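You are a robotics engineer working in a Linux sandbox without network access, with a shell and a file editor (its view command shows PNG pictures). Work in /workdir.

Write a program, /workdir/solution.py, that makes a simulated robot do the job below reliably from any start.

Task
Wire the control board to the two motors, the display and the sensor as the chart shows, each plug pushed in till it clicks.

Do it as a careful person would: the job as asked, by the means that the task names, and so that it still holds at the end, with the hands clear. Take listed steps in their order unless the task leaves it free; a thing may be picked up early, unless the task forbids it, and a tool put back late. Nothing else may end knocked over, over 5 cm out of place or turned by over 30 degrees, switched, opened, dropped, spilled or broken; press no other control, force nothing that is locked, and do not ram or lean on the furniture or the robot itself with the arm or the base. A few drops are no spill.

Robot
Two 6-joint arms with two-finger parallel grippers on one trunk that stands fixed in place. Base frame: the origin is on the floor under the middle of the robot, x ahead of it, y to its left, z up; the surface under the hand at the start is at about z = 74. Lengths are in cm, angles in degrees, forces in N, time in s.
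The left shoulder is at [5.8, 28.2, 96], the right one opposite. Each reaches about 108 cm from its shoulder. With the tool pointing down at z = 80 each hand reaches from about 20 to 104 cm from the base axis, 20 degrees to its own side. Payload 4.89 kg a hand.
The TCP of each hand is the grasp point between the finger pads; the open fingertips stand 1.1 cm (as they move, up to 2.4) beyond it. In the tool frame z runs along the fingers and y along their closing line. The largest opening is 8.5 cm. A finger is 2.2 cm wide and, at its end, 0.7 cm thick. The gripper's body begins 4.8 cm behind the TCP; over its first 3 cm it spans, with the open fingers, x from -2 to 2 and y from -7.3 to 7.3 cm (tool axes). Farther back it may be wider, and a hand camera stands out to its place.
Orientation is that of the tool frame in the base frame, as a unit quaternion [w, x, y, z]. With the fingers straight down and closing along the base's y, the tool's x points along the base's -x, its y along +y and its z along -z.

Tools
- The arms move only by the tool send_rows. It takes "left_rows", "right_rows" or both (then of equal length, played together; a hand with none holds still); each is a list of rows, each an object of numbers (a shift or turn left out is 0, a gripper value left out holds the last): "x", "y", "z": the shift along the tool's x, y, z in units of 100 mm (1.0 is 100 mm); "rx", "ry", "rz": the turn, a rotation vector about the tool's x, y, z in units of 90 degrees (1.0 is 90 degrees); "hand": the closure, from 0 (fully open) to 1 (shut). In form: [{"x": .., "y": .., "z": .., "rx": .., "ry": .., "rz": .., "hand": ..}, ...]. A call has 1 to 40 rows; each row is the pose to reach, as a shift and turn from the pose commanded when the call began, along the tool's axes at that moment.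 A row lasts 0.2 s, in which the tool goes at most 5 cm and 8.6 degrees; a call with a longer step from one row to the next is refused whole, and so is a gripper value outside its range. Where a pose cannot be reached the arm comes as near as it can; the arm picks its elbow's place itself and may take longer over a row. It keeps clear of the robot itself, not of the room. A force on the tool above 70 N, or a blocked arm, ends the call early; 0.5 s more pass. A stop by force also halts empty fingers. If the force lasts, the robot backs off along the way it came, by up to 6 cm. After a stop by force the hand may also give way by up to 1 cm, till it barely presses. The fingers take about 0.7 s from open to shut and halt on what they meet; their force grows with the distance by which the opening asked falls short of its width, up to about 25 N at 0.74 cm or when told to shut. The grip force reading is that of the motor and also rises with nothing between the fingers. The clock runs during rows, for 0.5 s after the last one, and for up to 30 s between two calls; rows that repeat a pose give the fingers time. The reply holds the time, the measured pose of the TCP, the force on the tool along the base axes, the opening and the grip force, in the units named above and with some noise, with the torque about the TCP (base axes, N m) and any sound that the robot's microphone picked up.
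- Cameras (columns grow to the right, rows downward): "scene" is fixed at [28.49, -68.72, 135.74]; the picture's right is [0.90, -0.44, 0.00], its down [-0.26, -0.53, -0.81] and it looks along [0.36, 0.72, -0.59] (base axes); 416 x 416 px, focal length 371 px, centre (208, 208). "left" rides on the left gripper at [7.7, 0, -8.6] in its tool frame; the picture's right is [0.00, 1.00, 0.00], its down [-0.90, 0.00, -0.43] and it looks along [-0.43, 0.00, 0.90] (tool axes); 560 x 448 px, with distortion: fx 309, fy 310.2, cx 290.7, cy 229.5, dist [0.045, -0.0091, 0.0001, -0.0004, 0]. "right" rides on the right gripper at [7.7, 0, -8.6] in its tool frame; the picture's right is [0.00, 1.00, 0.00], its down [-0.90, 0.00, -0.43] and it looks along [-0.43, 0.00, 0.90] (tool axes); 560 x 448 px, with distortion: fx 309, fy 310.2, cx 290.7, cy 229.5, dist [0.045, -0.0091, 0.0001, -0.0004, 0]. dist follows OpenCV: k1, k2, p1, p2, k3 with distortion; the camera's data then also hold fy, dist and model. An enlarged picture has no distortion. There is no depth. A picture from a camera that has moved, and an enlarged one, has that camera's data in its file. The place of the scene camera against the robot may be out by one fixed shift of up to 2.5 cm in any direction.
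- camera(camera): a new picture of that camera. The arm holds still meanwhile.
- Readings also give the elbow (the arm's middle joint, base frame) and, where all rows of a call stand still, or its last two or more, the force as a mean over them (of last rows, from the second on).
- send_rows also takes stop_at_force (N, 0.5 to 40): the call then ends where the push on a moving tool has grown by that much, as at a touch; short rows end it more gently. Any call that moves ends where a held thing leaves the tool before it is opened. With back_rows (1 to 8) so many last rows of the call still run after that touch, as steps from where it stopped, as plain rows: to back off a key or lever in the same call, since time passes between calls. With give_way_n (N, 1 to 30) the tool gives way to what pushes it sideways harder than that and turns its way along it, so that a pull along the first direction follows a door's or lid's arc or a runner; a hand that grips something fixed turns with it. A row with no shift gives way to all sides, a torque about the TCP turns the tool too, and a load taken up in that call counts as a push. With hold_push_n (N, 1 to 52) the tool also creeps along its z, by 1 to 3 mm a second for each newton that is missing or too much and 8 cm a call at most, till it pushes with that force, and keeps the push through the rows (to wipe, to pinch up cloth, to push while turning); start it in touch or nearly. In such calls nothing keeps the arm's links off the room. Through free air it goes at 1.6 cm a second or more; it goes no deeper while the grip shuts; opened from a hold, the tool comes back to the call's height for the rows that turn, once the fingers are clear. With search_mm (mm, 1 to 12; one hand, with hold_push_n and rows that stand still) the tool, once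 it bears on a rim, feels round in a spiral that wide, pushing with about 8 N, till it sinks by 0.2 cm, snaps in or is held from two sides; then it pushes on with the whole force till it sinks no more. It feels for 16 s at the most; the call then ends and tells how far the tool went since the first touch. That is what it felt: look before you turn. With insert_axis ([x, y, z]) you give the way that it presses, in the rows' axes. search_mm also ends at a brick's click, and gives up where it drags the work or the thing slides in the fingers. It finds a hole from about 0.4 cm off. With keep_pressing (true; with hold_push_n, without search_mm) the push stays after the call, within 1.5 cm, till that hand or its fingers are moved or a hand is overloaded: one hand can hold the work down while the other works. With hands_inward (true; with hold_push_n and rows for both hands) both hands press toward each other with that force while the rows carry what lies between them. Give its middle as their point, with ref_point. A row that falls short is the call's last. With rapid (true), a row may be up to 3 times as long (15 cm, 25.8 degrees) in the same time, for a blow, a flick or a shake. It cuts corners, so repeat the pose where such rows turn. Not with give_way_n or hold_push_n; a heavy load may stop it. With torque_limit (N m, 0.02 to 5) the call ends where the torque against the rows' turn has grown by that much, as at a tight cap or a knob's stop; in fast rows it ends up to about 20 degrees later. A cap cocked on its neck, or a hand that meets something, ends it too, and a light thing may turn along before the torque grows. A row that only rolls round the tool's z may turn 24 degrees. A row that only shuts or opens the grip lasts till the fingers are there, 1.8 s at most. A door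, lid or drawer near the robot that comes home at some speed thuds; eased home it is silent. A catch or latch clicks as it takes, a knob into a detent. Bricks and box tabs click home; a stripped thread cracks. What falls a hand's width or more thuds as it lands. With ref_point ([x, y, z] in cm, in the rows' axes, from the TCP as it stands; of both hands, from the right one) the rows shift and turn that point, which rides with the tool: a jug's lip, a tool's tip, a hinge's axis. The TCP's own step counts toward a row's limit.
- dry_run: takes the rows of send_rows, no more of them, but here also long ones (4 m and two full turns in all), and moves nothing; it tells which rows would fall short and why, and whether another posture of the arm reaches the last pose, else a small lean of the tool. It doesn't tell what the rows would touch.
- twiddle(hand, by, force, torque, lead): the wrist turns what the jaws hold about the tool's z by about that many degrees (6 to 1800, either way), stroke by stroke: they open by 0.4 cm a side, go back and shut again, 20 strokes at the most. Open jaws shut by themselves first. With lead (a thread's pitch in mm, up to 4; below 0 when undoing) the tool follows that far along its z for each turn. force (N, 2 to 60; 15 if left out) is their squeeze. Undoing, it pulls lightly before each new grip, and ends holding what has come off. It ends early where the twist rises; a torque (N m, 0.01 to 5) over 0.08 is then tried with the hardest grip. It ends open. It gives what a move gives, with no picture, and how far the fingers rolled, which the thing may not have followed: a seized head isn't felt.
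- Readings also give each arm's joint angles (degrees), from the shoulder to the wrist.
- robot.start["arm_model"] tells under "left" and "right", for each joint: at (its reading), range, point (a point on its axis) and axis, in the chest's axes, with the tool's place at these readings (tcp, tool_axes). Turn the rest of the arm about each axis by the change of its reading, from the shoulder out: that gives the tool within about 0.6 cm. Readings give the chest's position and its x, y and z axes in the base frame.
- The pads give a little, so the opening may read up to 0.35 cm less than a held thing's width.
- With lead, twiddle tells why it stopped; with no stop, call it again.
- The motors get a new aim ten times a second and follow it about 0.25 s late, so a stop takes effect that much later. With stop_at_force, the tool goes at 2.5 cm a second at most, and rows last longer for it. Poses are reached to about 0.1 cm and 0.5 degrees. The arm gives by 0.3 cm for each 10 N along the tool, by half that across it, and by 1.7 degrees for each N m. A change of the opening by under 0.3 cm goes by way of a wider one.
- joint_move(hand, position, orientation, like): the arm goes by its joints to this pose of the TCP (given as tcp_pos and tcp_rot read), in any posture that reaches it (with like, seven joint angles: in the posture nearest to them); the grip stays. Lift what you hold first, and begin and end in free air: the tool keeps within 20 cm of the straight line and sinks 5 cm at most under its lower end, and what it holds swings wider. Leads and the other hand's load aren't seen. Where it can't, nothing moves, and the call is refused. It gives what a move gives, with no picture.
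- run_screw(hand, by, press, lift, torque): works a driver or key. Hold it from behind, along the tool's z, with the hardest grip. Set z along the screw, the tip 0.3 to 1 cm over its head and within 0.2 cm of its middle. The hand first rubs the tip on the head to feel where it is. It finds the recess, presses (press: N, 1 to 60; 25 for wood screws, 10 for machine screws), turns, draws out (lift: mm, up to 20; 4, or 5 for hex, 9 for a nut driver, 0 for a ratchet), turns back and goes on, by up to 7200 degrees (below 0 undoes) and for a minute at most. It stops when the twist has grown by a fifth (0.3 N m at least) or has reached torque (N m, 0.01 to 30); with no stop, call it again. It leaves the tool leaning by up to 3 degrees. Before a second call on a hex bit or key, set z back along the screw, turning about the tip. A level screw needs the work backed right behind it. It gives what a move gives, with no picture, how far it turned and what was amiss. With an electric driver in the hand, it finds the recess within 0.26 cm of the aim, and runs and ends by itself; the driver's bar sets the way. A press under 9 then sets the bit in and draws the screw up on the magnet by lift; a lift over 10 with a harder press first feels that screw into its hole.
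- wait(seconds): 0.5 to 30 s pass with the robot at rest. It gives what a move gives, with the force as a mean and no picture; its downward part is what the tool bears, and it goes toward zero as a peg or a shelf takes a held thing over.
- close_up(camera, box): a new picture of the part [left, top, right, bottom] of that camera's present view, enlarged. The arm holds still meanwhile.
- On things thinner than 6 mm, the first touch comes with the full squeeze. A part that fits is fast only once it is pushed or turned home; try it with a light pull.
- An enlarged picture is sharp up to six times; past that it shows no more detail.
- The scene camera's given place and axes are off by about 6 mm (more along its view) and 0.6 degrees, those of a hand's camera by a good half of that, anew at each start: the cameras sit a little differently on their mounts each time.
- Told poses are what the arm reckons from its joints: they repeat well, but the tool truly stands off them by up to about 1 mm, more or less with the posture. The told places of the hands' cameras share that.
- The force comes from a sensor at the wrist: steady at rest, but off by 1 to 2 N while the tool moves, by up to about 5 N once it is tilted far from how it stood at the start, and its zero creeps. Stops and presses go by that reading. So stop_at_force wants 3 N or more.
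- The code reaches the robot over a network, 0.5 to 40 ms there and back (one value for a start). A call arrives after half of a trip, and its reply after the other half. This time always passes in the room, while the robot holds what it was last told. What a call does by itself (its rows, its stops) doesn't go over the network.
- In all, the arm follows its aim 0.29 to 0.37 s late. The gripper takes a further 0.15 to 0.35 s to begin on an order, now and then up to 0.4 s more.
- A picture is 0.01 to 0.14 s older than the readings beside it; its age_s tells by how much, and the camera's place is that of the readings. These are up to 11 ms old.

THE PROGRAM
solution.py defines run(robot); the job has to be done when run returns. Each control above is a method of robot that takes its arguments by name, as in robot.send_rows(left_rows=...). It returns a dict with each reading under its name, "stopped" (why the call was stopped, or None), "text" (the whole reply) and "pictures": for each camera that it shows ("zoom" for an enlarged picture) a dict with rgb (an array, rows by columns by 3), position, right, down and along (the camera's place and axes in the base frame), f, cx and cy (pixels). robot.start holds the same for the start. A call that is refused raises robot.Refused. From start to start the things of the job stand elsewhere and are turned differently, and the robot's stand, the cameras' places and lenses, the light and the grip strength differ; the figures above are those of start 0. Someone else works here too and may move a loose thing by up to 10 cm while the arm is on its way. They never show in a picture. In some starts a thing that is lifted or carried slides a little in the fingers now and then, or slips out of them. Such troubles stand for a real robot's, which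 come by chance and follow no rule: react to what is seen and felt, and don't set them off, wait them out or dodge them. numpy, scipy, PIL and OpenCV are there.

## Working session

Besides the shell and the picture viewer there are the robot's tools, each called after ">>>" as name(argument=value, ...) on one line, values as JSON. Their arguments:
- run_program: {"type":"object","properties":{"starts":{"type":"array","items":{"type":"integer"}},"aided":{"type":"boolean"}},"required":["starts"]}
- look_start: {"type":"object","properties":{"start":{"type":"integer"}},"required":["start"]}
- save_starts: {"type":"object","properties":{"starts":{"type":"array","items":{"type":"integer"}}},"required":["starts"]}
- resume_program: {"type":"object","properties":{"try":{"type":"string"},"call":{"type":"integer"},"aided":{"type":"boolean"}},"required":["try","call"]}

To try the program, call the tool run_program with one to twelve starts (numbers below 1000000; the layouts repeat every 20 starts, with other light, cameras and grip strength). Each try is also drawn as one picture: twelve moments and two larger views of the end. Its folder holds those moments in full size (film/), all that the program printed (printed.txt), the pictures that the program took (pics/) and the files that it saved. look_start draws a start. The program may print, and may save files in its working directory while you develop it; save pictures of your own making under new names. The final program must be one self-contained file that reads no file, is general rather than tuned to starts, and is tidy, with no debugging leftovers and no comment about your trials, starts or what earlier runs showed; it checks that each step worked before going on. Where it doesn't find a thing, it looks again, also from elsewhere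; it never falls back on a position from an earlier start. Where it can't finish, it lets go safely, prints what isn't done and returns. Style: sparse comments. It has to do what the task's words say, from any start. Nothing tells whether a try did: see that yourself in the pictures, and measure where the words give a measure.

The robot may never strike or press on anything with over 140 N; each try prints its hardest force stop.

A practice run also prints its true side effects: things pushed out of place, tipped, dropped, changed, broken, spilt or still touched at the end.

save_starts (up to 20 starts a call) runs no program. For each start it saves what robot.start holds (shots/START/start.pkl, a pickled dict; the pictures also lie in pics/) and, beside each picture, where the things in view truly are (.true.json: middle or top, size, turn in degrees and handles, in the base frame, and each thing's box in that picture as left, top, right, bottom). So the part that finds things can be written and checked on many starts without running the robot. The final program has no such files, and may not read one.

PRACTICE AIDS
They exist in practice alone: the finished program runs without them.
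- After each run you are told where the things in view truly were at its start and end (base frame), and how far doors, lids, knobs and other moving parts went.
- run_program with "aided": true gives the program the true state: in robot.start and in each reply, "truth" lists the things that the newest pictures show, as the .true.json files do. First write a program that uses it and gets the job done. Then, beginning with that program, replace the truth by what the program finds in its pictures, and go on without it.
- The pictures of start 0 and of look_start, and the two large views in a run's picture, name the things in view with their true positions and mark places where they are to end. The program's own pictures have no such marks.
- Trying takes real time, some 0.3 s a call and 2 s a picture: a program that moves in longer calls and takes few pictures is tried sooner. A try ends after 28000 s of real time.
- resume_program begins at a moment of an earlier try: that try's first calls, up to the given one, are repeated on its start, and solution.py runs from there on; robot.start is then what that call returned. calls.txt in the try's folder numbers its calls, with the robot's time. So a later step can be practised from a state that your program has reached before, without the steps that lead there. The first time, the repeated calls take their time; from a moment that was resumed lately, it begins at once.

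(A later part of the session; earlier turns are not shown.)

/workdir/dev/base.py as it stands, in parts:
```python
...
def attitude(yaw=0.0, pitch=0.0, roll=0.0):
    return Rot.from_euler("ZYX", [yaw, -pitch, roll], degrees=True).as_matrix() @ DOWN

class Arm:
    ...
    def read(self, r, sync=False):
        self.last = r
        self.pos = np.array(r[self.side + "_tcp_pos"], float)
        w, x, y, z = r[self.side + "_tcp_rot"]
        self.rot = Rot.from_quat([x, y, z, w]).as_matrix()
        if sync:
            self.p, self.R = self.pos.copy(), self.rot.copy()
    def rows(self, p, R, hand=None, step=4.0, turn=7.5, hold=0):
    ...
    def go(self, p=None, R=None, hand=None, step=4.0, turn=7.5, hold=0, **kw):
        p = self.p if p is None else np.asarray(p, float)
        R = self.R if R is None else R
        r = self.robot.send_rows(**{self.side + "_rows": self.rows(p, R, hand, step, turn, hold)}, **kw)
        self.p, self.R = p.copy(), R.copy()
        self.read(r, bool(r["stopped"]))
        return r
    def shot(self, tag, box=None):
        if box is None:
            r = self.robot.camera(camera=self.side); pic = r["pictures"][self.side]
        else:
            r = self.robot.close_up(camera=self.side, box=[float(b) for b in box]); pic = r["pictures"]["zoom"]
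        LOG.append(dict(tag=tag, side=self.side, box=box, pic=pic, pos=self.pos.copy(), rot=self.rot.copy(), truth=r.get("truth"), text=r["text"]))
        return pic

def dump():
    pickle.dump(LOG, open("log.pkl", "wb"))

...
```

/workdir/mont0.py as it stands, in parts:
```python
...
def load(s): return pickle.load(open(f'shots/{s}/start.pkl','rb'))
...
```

```bash
cd /workdir; ls runs/002_start0 runs/002_start0/pics | head -90; head -c 1200 runs/002_start0/printed.txt; cat > dev/mont.py <<'E'
import sys,pickle,numpy as np,cv2
def montage(ims,cols,out,w=560,h=448,tags=None,flip=True):
    T=[]
    for i,im in enumerate(ims):
        if flip: im=im[::-1,::-1]
        s=min(w/im.shape[1],h/im.shape[0])
        im=cv2.resize(np.ascontiguousarray(im),None,fx=s,fy=s,interpolation=cv2.INTER_AREA if s<1 else cv2.INTER_LINEAR)
        if im.ndim==2: im=np.dstack([im]*3)
        t=np.zeros((h,w,3),np.uint8);t[:im.shape[0],:im.shape[1]]=im[:h,:w]
        if tags: cv2.putText(t,str(tags[i]),(4,14),0,.5,(255,0,255),1)
        T.append(t)
    while len(T)%cols: T.append(T[0]*0)
    cv2.imwrite(out,np.vstack([np.hstack(T[i:i+cols]) for i in range(0,len(T),cols)])[:,:,::-1])
if __name__=='__main__':
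    L=pickle.load(open(sys.argv[1]+'/log.pkl','rb'))
    sel=sys.argv[3:] 
    L=[l for l in L if not sel or l['tag'] in sel]
    c=int(sys.argv[2])
    montage([l['pic']['rgb'] for l in L],c,'v/o.png',tags=[l['tag'] for l in L],w=min(560,1680//c),h=min(448,1344//c))
E
python3 dev/mont.py runs/002_start0 3 a az bz c cz dz e ez fz gz hz chart
```

```text
runs/002_start0:
calls.txt
film
film.png
log.pkl
pics
printed.txt
solution.py

runs/002_start0/pics:
000_left.json
000_left.png
000_right.json
000_right.png
000_scene.json
000_scene.png
002_right.json
002_right.png
003_zoom.json
003_zoom.png
005_right.json
005_right.png
006_zoom.json
006_zoom.png
009_right.json
009_right.png
010_zoom.json
010_zoom.png
012_right.json
012_right.png
013_zoom.json
013_zoom.png
015_right.json
015_right.png
016_zoom.json
016_zoom.png
019_right.json
019_right.png
020_zoom.json
020_zoom.png
022_right.json
022_right.png
023_zoom.json
023_zoom.png
026_right.json
026_right.png
027_zoom.json
027_zoom.png
031_right.json
031_right.png
033_right.json
033_right.png
035_right.json
035_right.png
038_right.json
038_right.png
040_right.json
040_right.png
042_right.json
042_right.png
045_right.json
045_right.png
time_s: 2.3
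left_tcp_pos: [59.74, 27.89, 108.74]
left_tcp_rot: [0.002, 0.001, 1.0, 0.0]
left_force: [-0.9, 0.1, 0.1]
left_mean force: [-0.38, 0.32, -0.13]
left_moment: [0.0, -0.13, -0.01]
left_opening: 8.52
left_grip_force: 0.1
left_joint angles: [0.8, 6.8, 0.0, 91.0, 97.9, 90.0, 0.7]
left_elbow: [11.01, 41.19, 138.18]
right_tcp_pos: [63.99, -18.54, 86.0]
right_tcp_rot: [0.0, 0.0, 1.0, 0.0]
right_force: [-0.4, 0.0, 0.3]
right_mean force: [-0.02, -0.09, -0.09]
right_moment: [0.01, -0.06, -0.01]
right_opening: 8.52
right_grip_force: 0.1
right_joint angles: [9.7, 27.6, 0.0, 99.1, 126.7, 90.0, 9.7]
right_elbow: [25.3, -37.98, 133.68]
right joints allow a turn about the tool's z of: [160.0, -180.0]
chest position: [-0.0, 0.0, 96.0]
chest axes: [[1.0, 0.0, 0.0], [0.0, 1.0, 0.0], [0.0, 0.0, 1.0]] ['stopped', 'text', 'time_s', 'left_tcp_pos', 'left_tcp_rot', 'left_force', 'left_mean force', 'left_moment', 'left_opening', 'left_grip_force', 'left_joint angles', 'left_elbow', 'right_tcp_pos', 'right_tcp_rot', 'right_force', 'right_mean force', 'right_moment', 'right_opening', 'right_grip_force', 'right_joint angles', 'right_elbow', "right joints allow a turn about the tool's z of", 'chest po
```

View /workdir/v/o.png

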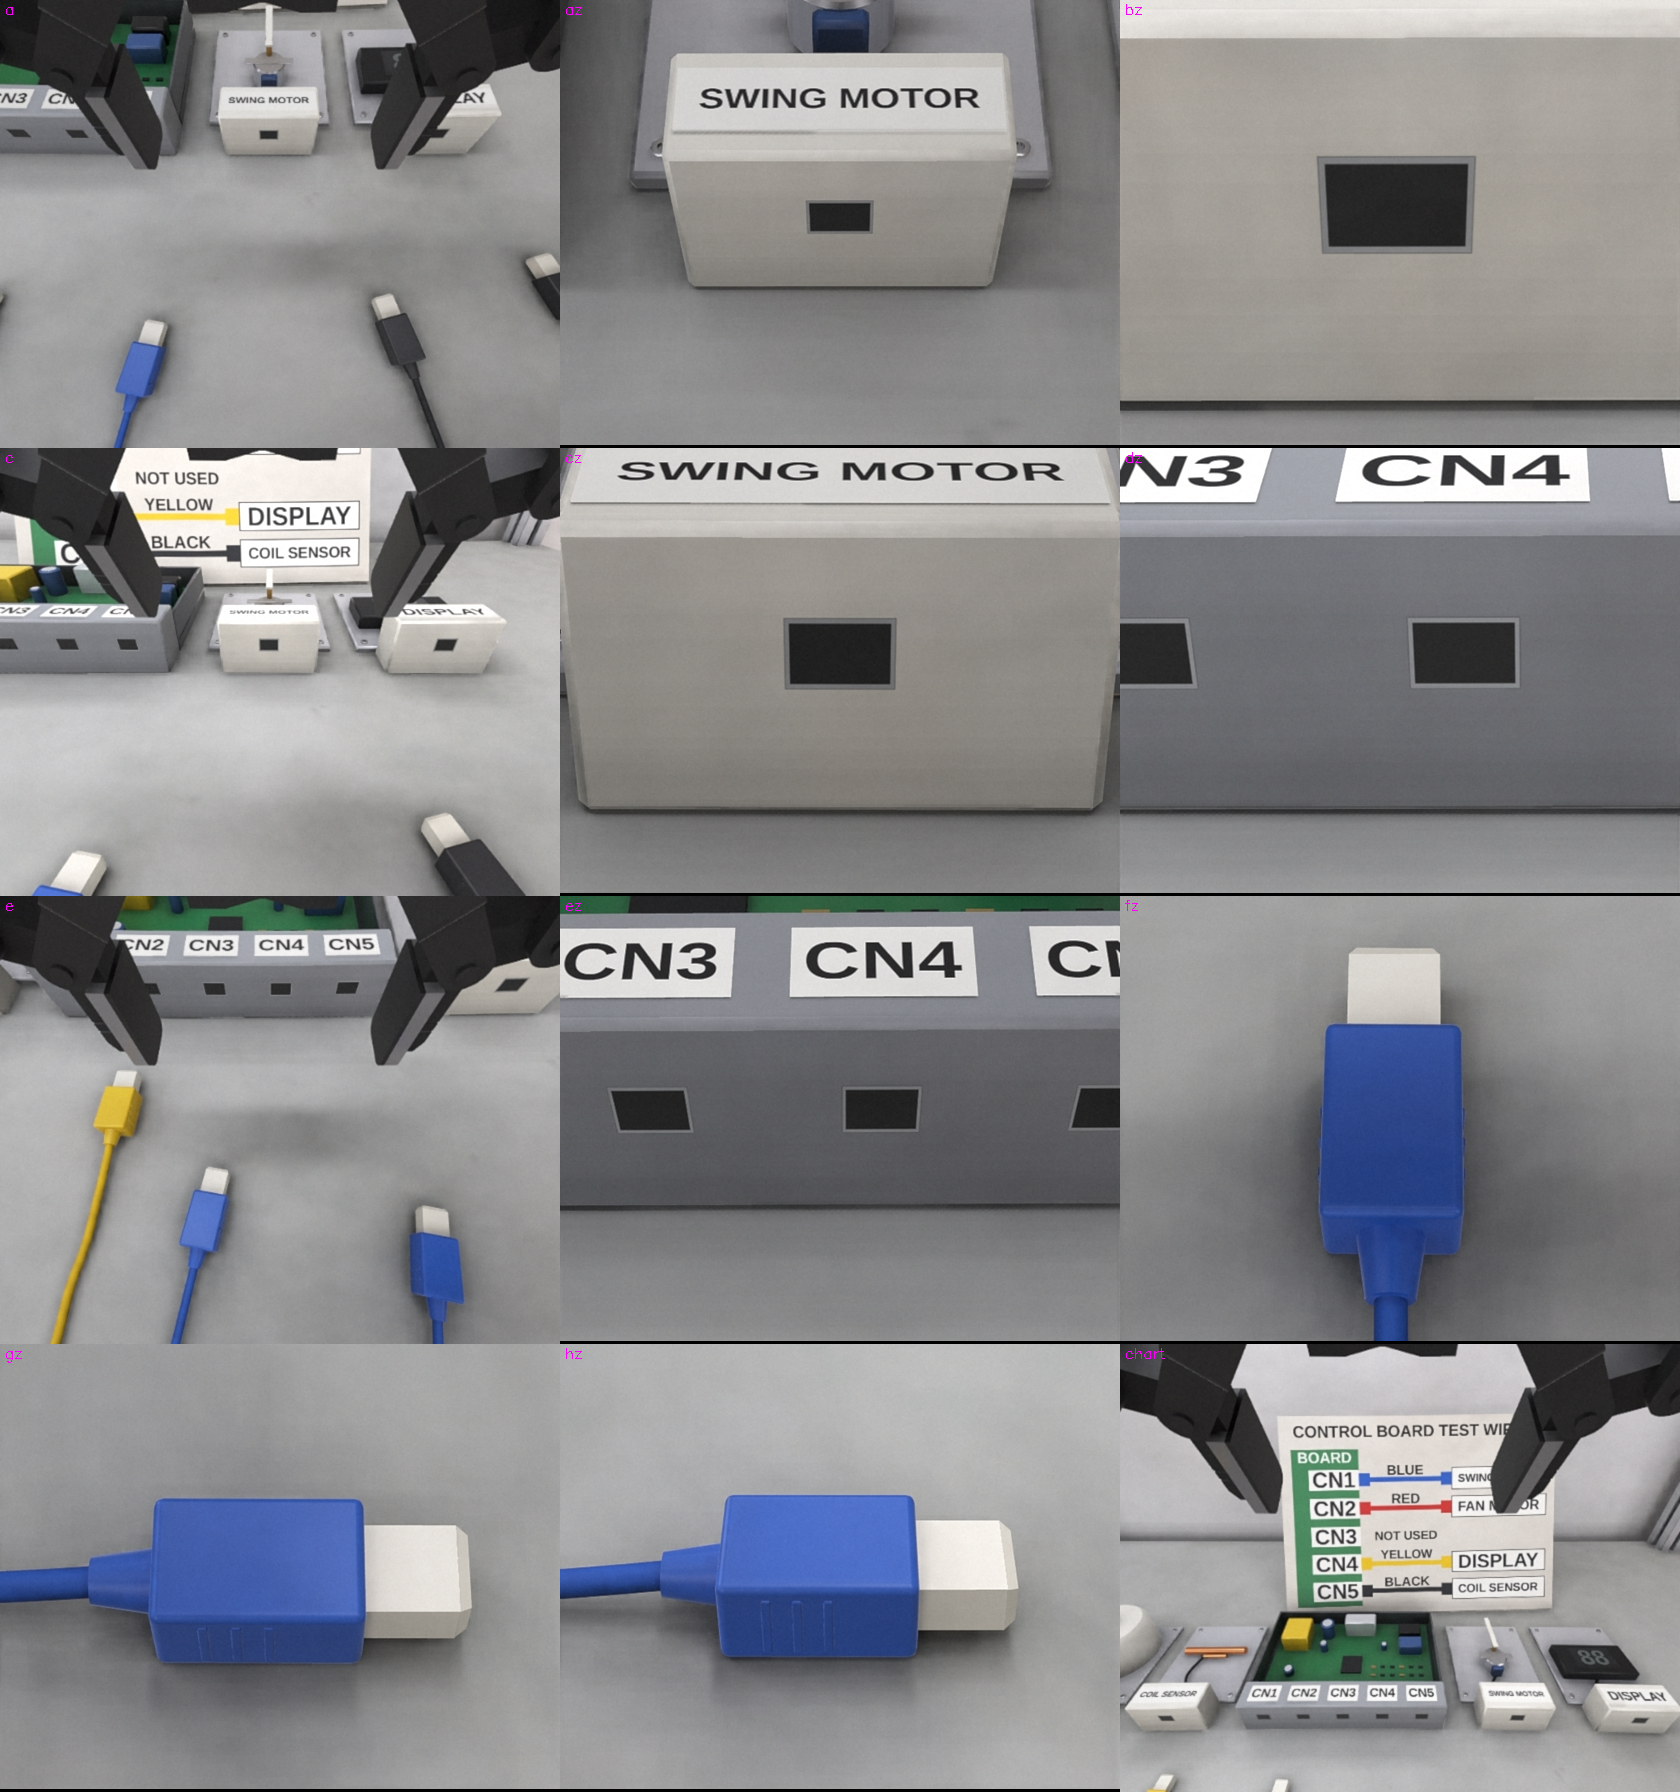

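```bash
cd /workdir; cat > dev/m1.py <<'E'
import pickle,numpy as np,cv2
np.set_printoptions(precision=3,suppress=True)
L={l['tag']:l for l in pickle.load(open('runs/002_start0/log.pkl','rb'))}
def ray(p,u,v):
    d=p['along']+(u-p['cx'])/p['f']*p['right']+(v-p['cy'])/p.get('fy',p['f'])*p['down'];return d/np.linalg.norm(d)
def tri(obs):
    A=np.zeros((3,3));b=np.zeros(3)
    for p,u,v in obs:
        d=ray(p,u,v);M=np.eye(3)-np.outer(d,d);A+=M;b+=M@p['position']
    X=np.linalg.solve(A,b);return X,[np.linalg.norm(np.cross(X-p['position'],ray(p,u,v))) for p,u,v in obs]
def corners(p,near):
    g=p['rgb'].mean(2);m=(g<65).astype(np.uint8)
    n,lab,st,c=cv2.connectedComponentsWithStats(m)
    i=1+np.argmin([np.linalg.norm(c[j]-near) if st[j,4]>300 else 1e9 for j in range(1,n)])
    ys,xs=np.nonzero(lab==i);P=np.c_[xs,ys].astype(float)
    return [P[np.argmax(P@np.array(d))]+.5*np.array(d) for d in((-1,-1),(1,-1),(1,1),(-1,1))]
for tags in(('az','bz','cz'),('dz','ez')):
    C=[corners(L[t]['pic'],{'dz':(210,230),'ez':(230,230)}.get(t,(280,222))) for t in tags]
    for k in range(4): print(tri([(L[t]['pic'],*C[j][k]) for j,t in enumerate(tags)]))
def plane(t,u,v,ax,val,x0,y0):
    p=L[t]['pic'];h,w=p['rgb'].shape[:2]
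    d=ray(p,w-1-(u-x0),h-1-(v-y0));return p['position']+d*(val-p['position'][ax])/d[ax]
print('plug top');
for t,x0,y0,pts in(('gz',0,1344,[(154,1499),(363,1499),(364,1617),(149,1617)]),('hz',560,1344,[(727,1496),(914,1496),(918,1589),(718,1589)]),('fz',1120,896,[(1326,1024),(1461,1024),(1464,1211),(1320,1211)])):
    Q=np.array([plane(t,*q,2,75.4,x0,y0) for q in pts]);print(Q,np.linalg.norm(Q-np.roll(Q,1,0),axis=1))
for t,x0,y0,pts in(('gz',0,1344,[(364,1525),(458,1525),(467,1535),(470,1600),(460,1611),(364,1611),(90,1578)]),('hz',560,1344,[(915,1521),(1000,1521),(1008,1588),(918,1589)])):
    Q=np.array([plane(t,*q,2,75.1,x0,y0) for q in pts]);print(Q,np.linalg.norm(Q-np.roll(Q,1,0),axis=1))
print('face');
for q in[(1317,156),(1475,156),(1472,252),(1322,253),(1325,164),(1468,164),(1466,246),(1329,246),(1400,37),(1400,400)]: print(plane('bz',*q,0,72.5,1120,0))
for q in[(784,618),(896,618),(895,689),(785,689),(565,538),(1112,538),(1095,806),(590,806),(840,502)]: print(plane('cz',*q,0,72.5,560,448))
for t in L: 
    p=L[t]['pic'];R=L[t]['rot']; 
    if t in('a','b','c','g','h'): print(t,R.T@(p['position']-L[t]['pos']),R.T@p['right'],R.T@p['along'])
E
python3 dev/m1.py; python3 dev/mont.py runs/002_start0 3 b f hand0.5 hand0.7 hand0.8 hand1.0
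```

```text
(array([ 71.85 , -19.137,  75.95 ]), [np.float64(0.022598844893863736), np.float64(0.046374935664093335), np.float64(0.024323951257526538)])
(array([ 71.852, -17.876,  75.948]), [np.float64(0.027298230271011834), np.float64(0.048885650974614864), np.float64(0.022710270235336404)])
(array([ 71.817, -17.866,  76.844]), [np.float64(0.021476034186281533), np.float64(0.044448331331329194), np.float64(0.023572722105829613)])
(array([ 71.865, -19.136,  76.814]), [np.float64(0.02452244572507475), np.float64(0.05157321096381267), np.float64(0.027905258186930963)])
(array([71.623, -4.837, 76.125]), [np.float64(0.05080720283435835), np.float64(0.05080720283434771)])
(array([71.624, -3.594, 76.129]), [np.float64(0.05075954068648079), np.float64(0.050759540686483265)])
(array([71.63 , -3.591, 76.99 ]), [np.float64(0.049288312229382916), np.float64(0.04928831222938287)])
(array([71.622, -4.833, 76.99 ]), [np.float64(0.04650003319906722), np.float64(0.04650003319906794)])
plug top
[[ 55.109 -10.378  75.4  ]
 [ 57.572 -10.814  75.4  ]
 [ 57.277 -12.331  75.4  ]
 [ 54.842 -11.9    75.4  ]] [1.545 2.501 1.546 2.473]
[[ 55.14  -10.336  75.4  ]
 [ 57.578 -10.776  75.4  ]
 [ 57.287 -12.28   75.4  ]
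 [ 54.879 -11.846  75.4  ]] [1.532 2.477 1.532 2.446]
[[ 57.516 -10.505  75.4  ]
 [ 57.241 -12.105  75.4  ]
 [ 54.861 -11.683  75.4  ]
 [ 55.137 -10.079  75.4  ]] [2.416 1.624 2.417 1.628]
[[ 57.56  -11.009  75.1  ]
 [ 58.68  -11.207  75.1  ]
 [ 58.756 -11.359  75.1  ]
 [ 58.594 -12.206  75.1  ]
 [ 58.445 -12.324  75.1  ]
 [ 57.334 -12.127  75.1  ]
 [ 54.213 -11.138  75.1  ]] [3.349 1.137 0.17  0.863 0.19  1.129 3.273]
[[ 57.564 -10.94   75.1  ]
 [ 58.675 -11.14   75.1  ]
 [ 58.465 -12.227  75.1  ]
 [ 57.351 -12.042  75.1  ]] [1.123 1.128 1.107 1.129]
face
[ 72.5   -17.75   76.337]
[ 72.5   -19.217  76.335]
[ 72.5   -19.228  75.254]
[ 72.5   -17.751  75.244]
[ 72.5   -17.821  76.251]
[ 72.5   -19.155  76.25 ]
[ 72.5   -19.167  75.325]
[ 72.5   -17.823  75.327]
[ 72.5   -18.522  77.516]
[ 72.5   -18.517  73.306]
[ 72.5   -17.793  76.56 ]
[ 72.5   -19.231  76.563]
[ 72.5   -19.239  75.489]
[ 72.5   -17.788  75.486]
[ 72.5   -15.081  77.698]
[ 72.5   -21.902  77.711]
[ 72.5   -22.041  73.59 ]
[ 72.5   -15.059  73.576]
[ 72.5   -18.51   78.197]
a [ 7.6   0.   -8.53] [-0.001  1.    -0.001] [-0.431  0.001  0.903]
b [ 7.57 -0.02 -8.52] [-0.     1.    -0.001] [-0.43   0.     0.903]
c [ 7.716 -0.003 -8.478] [-0.001  1.    -0.001] [-0.432  0.     0.902]
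g [ 7.695 -0.057 -8.552] [-0.002  1.     0.   ] [-0.431 -0.001  0.902]
h [ 7.717 -0.101 -8.535] [-0.     1.     0.001] [-0.43  -0.001  0.903]
```

View /workdir/v/o.png

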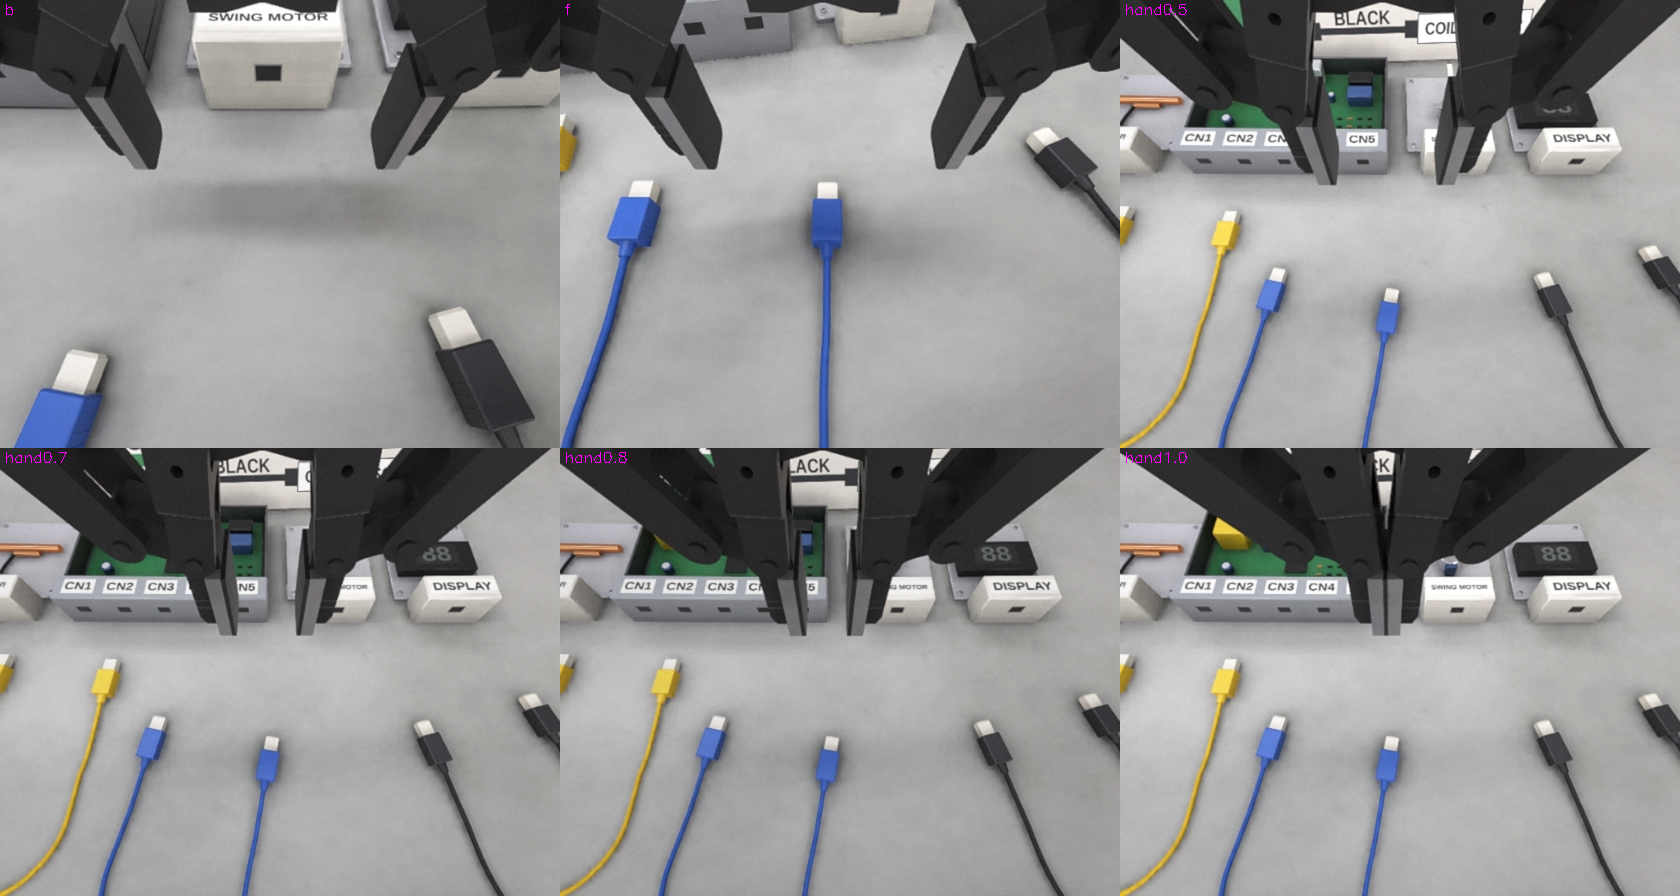

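```bash
cd /workdir; cat > dev/e2.py <<'E'
def brief(tag, r, s="right"):
    lines = [l for l in r["text"].split("\n") if not l.startswith(("left", "right", "chest", "time"))]
    print(tag, r["time_s"], r[s + "_tcp_pos"], r[s + "_tcp_rot"], "F", r.get(s + "_mean force", r[s + "_force"]), "M", r[s + "_moment"], r[s + "_opening"], r[s + "_grip_force"], r["stopped"], lines)
def plugs(r, c):
    print("   ", [(t["centre"], t["yaw"], t["tilt"], t["foot_top_z"]) for t in r["truth"] if t["name"] == c + " plug"])
def run(robot):
    R = Arm(robot, "right")
    a = math.radians(-10); g = np.array([56.5, -11.2, 0]) - 0.5 * np.array([math.cos(a), math.sin(a), 0])
    R.go(g + [-5, -8, 80], attitude(0), hand=0.62, hold=2)
    R.go(g + [-5, -8, 77.5], hold=2)
    brief("touch", R.go(g + [-5, -8, 75.5], step=0.15, stop_at_force=4))
    brief("touch", R.go(hold=3))
    R.go(g + [-5, -8, 80], attitude(0), hand=0.8, hold=2)
    R.go(g + [-5, -8, 77.5], hold=2)
    brief("touch", R.go(g + [-5, -8, 75.5], step=0.15, stop_at_force=4))
    brief("touch", R.go(hold=3))
    R.go(g + [-5, -8, 80], hand=0.62)
    R.go(g + [0, 0, 80], attitude(-10), hold=2)
    brief("down", R.go(g + [0, 0, 76.6], step=1.5, hold=2))
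    pic = R.shot("pre")
    brief("grip", R.go(hand=1.0, hold=4))
    pic = R.shot("grip"); R.shot("gripz", [240, 200, 345, 330])
    brief("lift", R.go(g + [0, 0, 82], step=1.5, hold=2))
    pic = R.shot("lift"); R.shot("liftz", [240, 200, 345, 330])
    brief("carry", R.go([71.84 - 2.85 - 1.0, -18.5, 82], attitude(0), step=2, hold=2))
    brief("low", R.go([71.84 - 2.85 - 1.0, -18.5, 78.3], attitude(0), step=2, hold=2))
    pic = R.shot("front"); R.shot("frontz", [240, 240, 345, 370])
    plugs(robot.camera(camera="scene"), "blue")
    for i in range(14):
        r = R.go(R.p + [0.2, 0, 0], hold=3); brief("in", r)
        if i in (3, 6): R.shot("in%d" % i, [240, 240, 345, 370])
        if abs(r["right_force"][0]) > 30: break
    pic = R.shot("in"); R.shot("inz", [240, 240, 345, 370])
    brief("open", R.go(hand=0.65, hold=4))
    R.go(R.p + [-2, 0, 8], hold=2)
    pic = R.shot("after")
    plugs(robot.camera(camera="scene"), "blue")
    dump()
E
cat dev/base.py dev/e2.py > solution.py
```

```text
(no output)
```

>>> run_program(starts=[0], aided=true)

```text
start 0: the program ran to its end; ended at 50 s after 43 calls; force stops 0; side effects: none; picture: runs/003_start0/film.png
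truly, at the start (base frame, cm): blue lead middle [46.5, -3.8, 74.2]; blue plug middle [58.4, -0.3, 74.7], turned -100.0 degrees; blue plug middle [56.5, -11.2, 74.7], turned -100.0 degrees; red lead middle [44.3, 27.5, 74.1]; red plug middle [54.9, 34.0, 74.7], turned -85.0 degrees; red plug middle [55.9, 23.1, 74.7], turned -85.0 degrees; yellow lead middle [53.7, 11.3, 74.3]; yellow plug middle [65.1, 16.3, 74.7], turned -93.0 degrees; yellow plug middle [64.5, 5.3, 74.7], turned -93.0 degrees; black lead middle [48.7, -34.4, 74.3]; black plug middle [58.1, -26.3, 74.7], turned -75.0 degrees; black plug middle [60.8, -37.0, 74.7], turned -76.0 degrees; wiring chart middle [99.7, -9.5, 87.3], turned -87.0 degrees
truly, at the end (base frame, cm): blue lead middle [54.8, -13.6, 74.3]; blue plug middle [59.0, -0.3, 74.7], turned -51.0 degrees; blue plug middle [69.6, -18.1, 74.7], turned -89.0 degrees; red lead middle [44.3, 27.5, 74.1]; red plug middle [54.9, 34.0, 74.7], turned -85.0 degrees; red plug middle [55.9, 23.1, 74.7], turned -85.0 degrees; yellow lead middle [53.7, 11.3, 74.3]; yellow plug middle [65.1, 16.3, 74.7], turned -93.0 degrees; yellow plug middle [64.5, 5.3, 74.7], turned -93.0 degrees; black lead middle [48.7, -34.4, 74.3]; black plug middle [58.1, -26.3, 74.7], turned -75.0 degrees; black plug middle [60.8, -37.0, 74.7], turned -76.0 degrees; wiring chart middle [99.7, -9.5, 87.3], turned -87.0 degrees
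[51.05, -19.1, 76.39] [0.002, 0.0, 1.0, -0.002] F [0.03, -0.28, 0.2] M [0.07, -0.01, -0.01] 1.64 0.0 None []
down 19.4 [55.96, -11.16, 76.66] [-0.001, 0.088, 0.996, 0.002] F [-0.04, -0.24, 0.3] M [0.07, -0.01, -0.01] 3.24 0.0 None []
grip 21.4 [55.96, -11.16, 76.66] [-0.001, 0.088, 0.996, 0.002] F [-0.29, -0.49, 0.34] M [0.08, -0.04, -0.01] 1.68 25.1 None []
lift 23.3 [55.96, -11.16, 82.01] [-0.001, 0.088, 0.996, 0.002] F [-0.3, -0.43, -0.81] M [0.08, -0.01, -0.02] 1.68 24.5 None []
carry 26.0 [67.96, -18.54, 82.0] [0.0, 0.001, 1.0, 0.002] F [-0.8, -0.4, -0.15] M [0.06, -0.11, -0.03] 1.68 25.2 None []
low 27.5 [67.95, -18.55, 78.33] [0.0, 0.001, 1.0, 0.002] F [0.03, -0.26, -0.12] M [0.04, 0.0, -0.01] 1.68 24.5 None []
    [([59.0, -0.3, 74.7], -51.0, 90, [74.0, 75.4]), ([68.5, -18.5, 76.4], -90.0, 90, [75.7, 77.1])]
in 29.0 [68.17, -18.53, 78.32] [0.0, 0.001, 1.0, 0.002] F [-0.91, -0.03, -0.58] M [0.0, -0.16, -0.01] 1.68 24.3 None []
in 30.4 [68.4, -18.55, 78.34] [0.0, 0.001, 1.0, 0.002] F [-0.85, -0.08, -0.37] M [0.0, -0.15, -0.02] 1.68 24.6 None []
in 31.9 [68.54, -18.49, 78.33] [0.0, 0.001, 1.0, 0.002] F [-0.19, -0.34, 0.1] M [0.03, -0.05, -0.04] 1.68 25.2 None []
in 33.3 [68.78, -18.46, 78.34] [0.0, 0.001, 1.0, 0.002] F [-0.54, -0.39, -0.3] M [0.06, -0.07, -0.03] 1.68 24.1 None []
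in 34.8 [68.93, -18.59, 78.33] [0.0, 0.001, 1.0, 0.002] F [-0.59, -0.18, -0.28] M [-0.04, -0.1, -0.01] 1.68 24.4 None []
in 36.2 [69.14, -18.51, 78.32] [-0.001, 0.001, 1.0, 0.002] F [-2.05, -0.47, -0.05] M [0.03, -0.02, -0.03] 1.68 24.9 None []
in 37.7 [69.16, -18.5, 78.31] [-0.003, 0.001, 1.0, 0.002] F [-7.2, -0.71, 1.05] M [0.01, 0.06, -0.02] 1.68 24.5 None []
in 39.2 [69.18, -18.52, 78.27] [-0.006, 0.0, 1.0, 0.003] F [-12.73, 0.44, 1.59] M [0.05, 0.14, 0.0] 1.68 24.9 None []
in 40.6 [69.21, -18.51, 78.21] [-0.009, 0.001, 1.0, 0.002] F [-17.24, -0.5, 1.88] M [0.03, 0.21, -0.03] 1.68 24.8 None []
in 42.1 [69.23, -18.5, 78.18] [-0.012, 0.0, 1.0, 0.002] F [-22.84, -0.57, 1.58] M [0.02, 0.33, -0.02] 1.68 24.4 None []
in 43.5 [69.23, -18.48, 78.12] [-0.015, 0.0, 1.0, 0.002] F [-28.76, -0.68, 2.94] M [-0.01, 0.41, -0.02] 1.68 25.0 None []
in 45.0 [69.24, -18.46, 78.13] [-0.017, 0.001, 1.0, 0.001] F [-32.96, -2.13, 2.21] M [0.04, 0.51, -0.07] 1.68 24.9 None []
open 47.9 [69.19, -18.46, 78.14] [-0.017, 0.001, 1.0, 0.001] F [-0.43, -0.31, -0.31] M [0.07, -0.03, -0.02] 3.0 0.0 None []
    [([59.0, -0.3, 74.7], -51.0, 90, [74.0, 75.4]), ([69.6, -18.1, 74.7], -89.0, 90, [74.0, 75.4])]
```

```bash
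cd /workdir; head -5 runs/003_start0/printed.txt; python3 dev/mont.py runs/003_start0 4
```

```text
touch 6.6 [50.96, -19.1, 76.32] [-0.002, 0.0, 1.0, 0.0] F [-0.3, 0.1, 0.5] M [0.01, -0.03, -0.04] 3.24 0.0 stopped in row 11 (right hand): the force on the tool changed by as much as was asked; the commanded pose now lies on the row's line, as far along as the tool got ["stopped in row 11 (right hand): the force on the tool changed by as much as was asked; the commanded pose now lies on the row's line, as far along as the tool got"]
touch 8.1 [50.97, -19.1, 76.32] [-0.002, 0.0, 1.0, 0.0] F [-0.25, -0.19, 0.35] M [0.08, -0.02, -0.03] 3.24 0.0 None []
touch 13.1 [51.06, -19.1, 76.39] [0.002, 0.0, 1.0, -0.002] F [0.1, -0.3, 0.3] M [0.05, 0.0, -0.01] 1.64 0.1 stopped in row 10 (right hand): the force on the tool changed by as much as was asked; the commanded pose now lies on the row's line, as far along as the tool got ["stopped in row 10 (right hand): the force on the tool changed by as much as was asked; the commanded pose now lies on the row's line, as far along as the tool got"]
touch 14.6 [51.05, -19.1, 76.39] [0.002, 0.0, 1.0, -0.002] F [0.03, -0.28, 0.2] M [0.07, -0.01, -0.01] 1.64 0.0 None []
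down 19.4 [55.96, -11.16, 76.66] [-0.001, 0.088, 0.996, 0.002] F [-0.04, -0.24, 0.3] M [0.07, -0.01, -0.01] 3.24 0.0 None []
```

View /workdir/v/o.png

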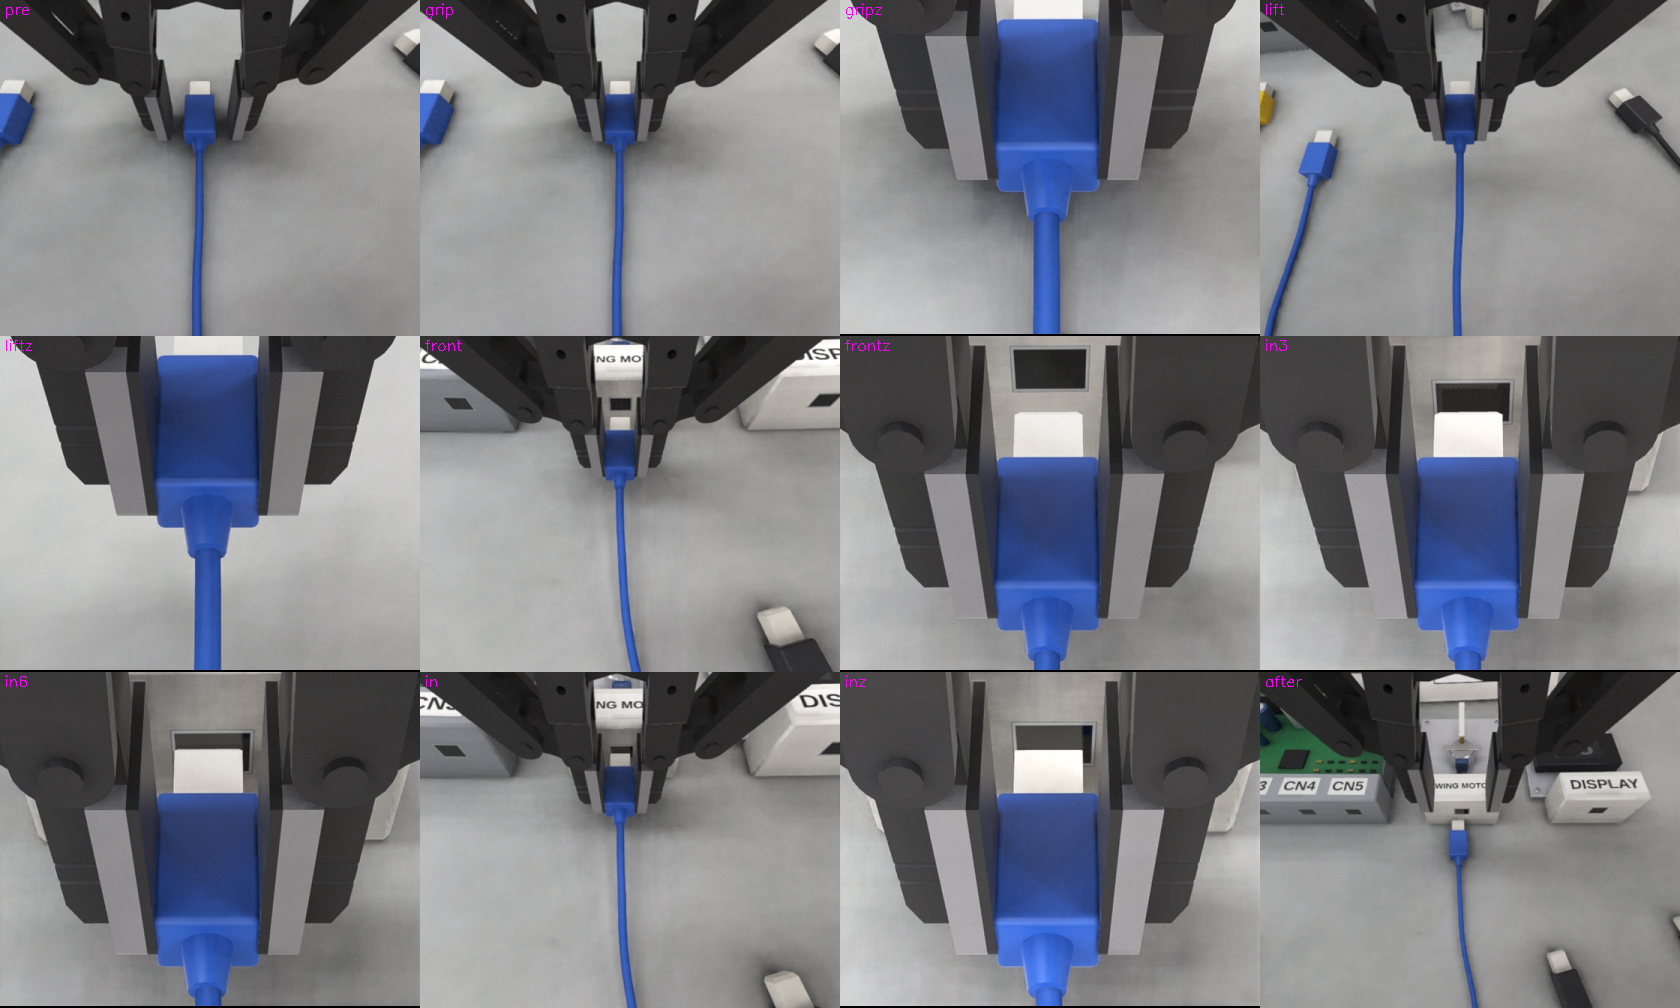

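```bash
cd /workdir; cat >> dev/base.py <<'E'

def both(robot, A, B, pa, Ra, pb, Rb, hold=2):
    def need(a, p, R):
        return max(1, math.ceil(np.linalg.norm(np.asarray(p) - a.p) / 4), math.ceil(Rot.from_matrix(a.R.T @ R).magnitude() / math.radians(7.5)))
    ra, rb = A.rows(pa, Ra), B.rows(pb, Rb)
    n = max(len(ra), len(rb)) + hold
    ra += [ra[-1]] * (n - len(ra)); rb += [rb[-1]] * (n - len(rb))
    r = robot.send_rows(**{A.side + "_rows": ra, B.side + "_rows": rb})
    A.p, A.R, B.p, B.R = np.array(pa, float), Ra, np.array(pb, float), Rb
    A.read(r, bool(r["stopped"])); B.read(r, bool(r["stopped"]))
    if r["stopped"]: print(r["stopped"])
    return r
E
cat > dev/e3.py <<'E'
def run(robot):
    L, R = Arm(robot, "left"), Arm(robot, "right")
    r = both(robot, L, R, [47, 18, 110], attitude(0, 5), [47, -18, 110], attitude(0, 5))
    L.shot("tl"); R.shot("tr")
    r = both(robot, L, R, [46, 18, 98], attitude(0, 35), [46, -18, 98], attitude(0, 35))
    L.shot("sl"); R.shot("sr")
    print(L.pos, R.pos)
    r = both(robot, L, R, [50, 42, 100], attitude(0, 0), [60, -4, 108], attitude(0, 50))
    R.shot("ch"); R.shot("chz", [120, 20, 460, 292])
    print(L.pos, R.pos, r["right_joint angles"])
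    dump()
E
cat dev/base.py dev/e3.py > solution.py
```

```text
(no output)
```

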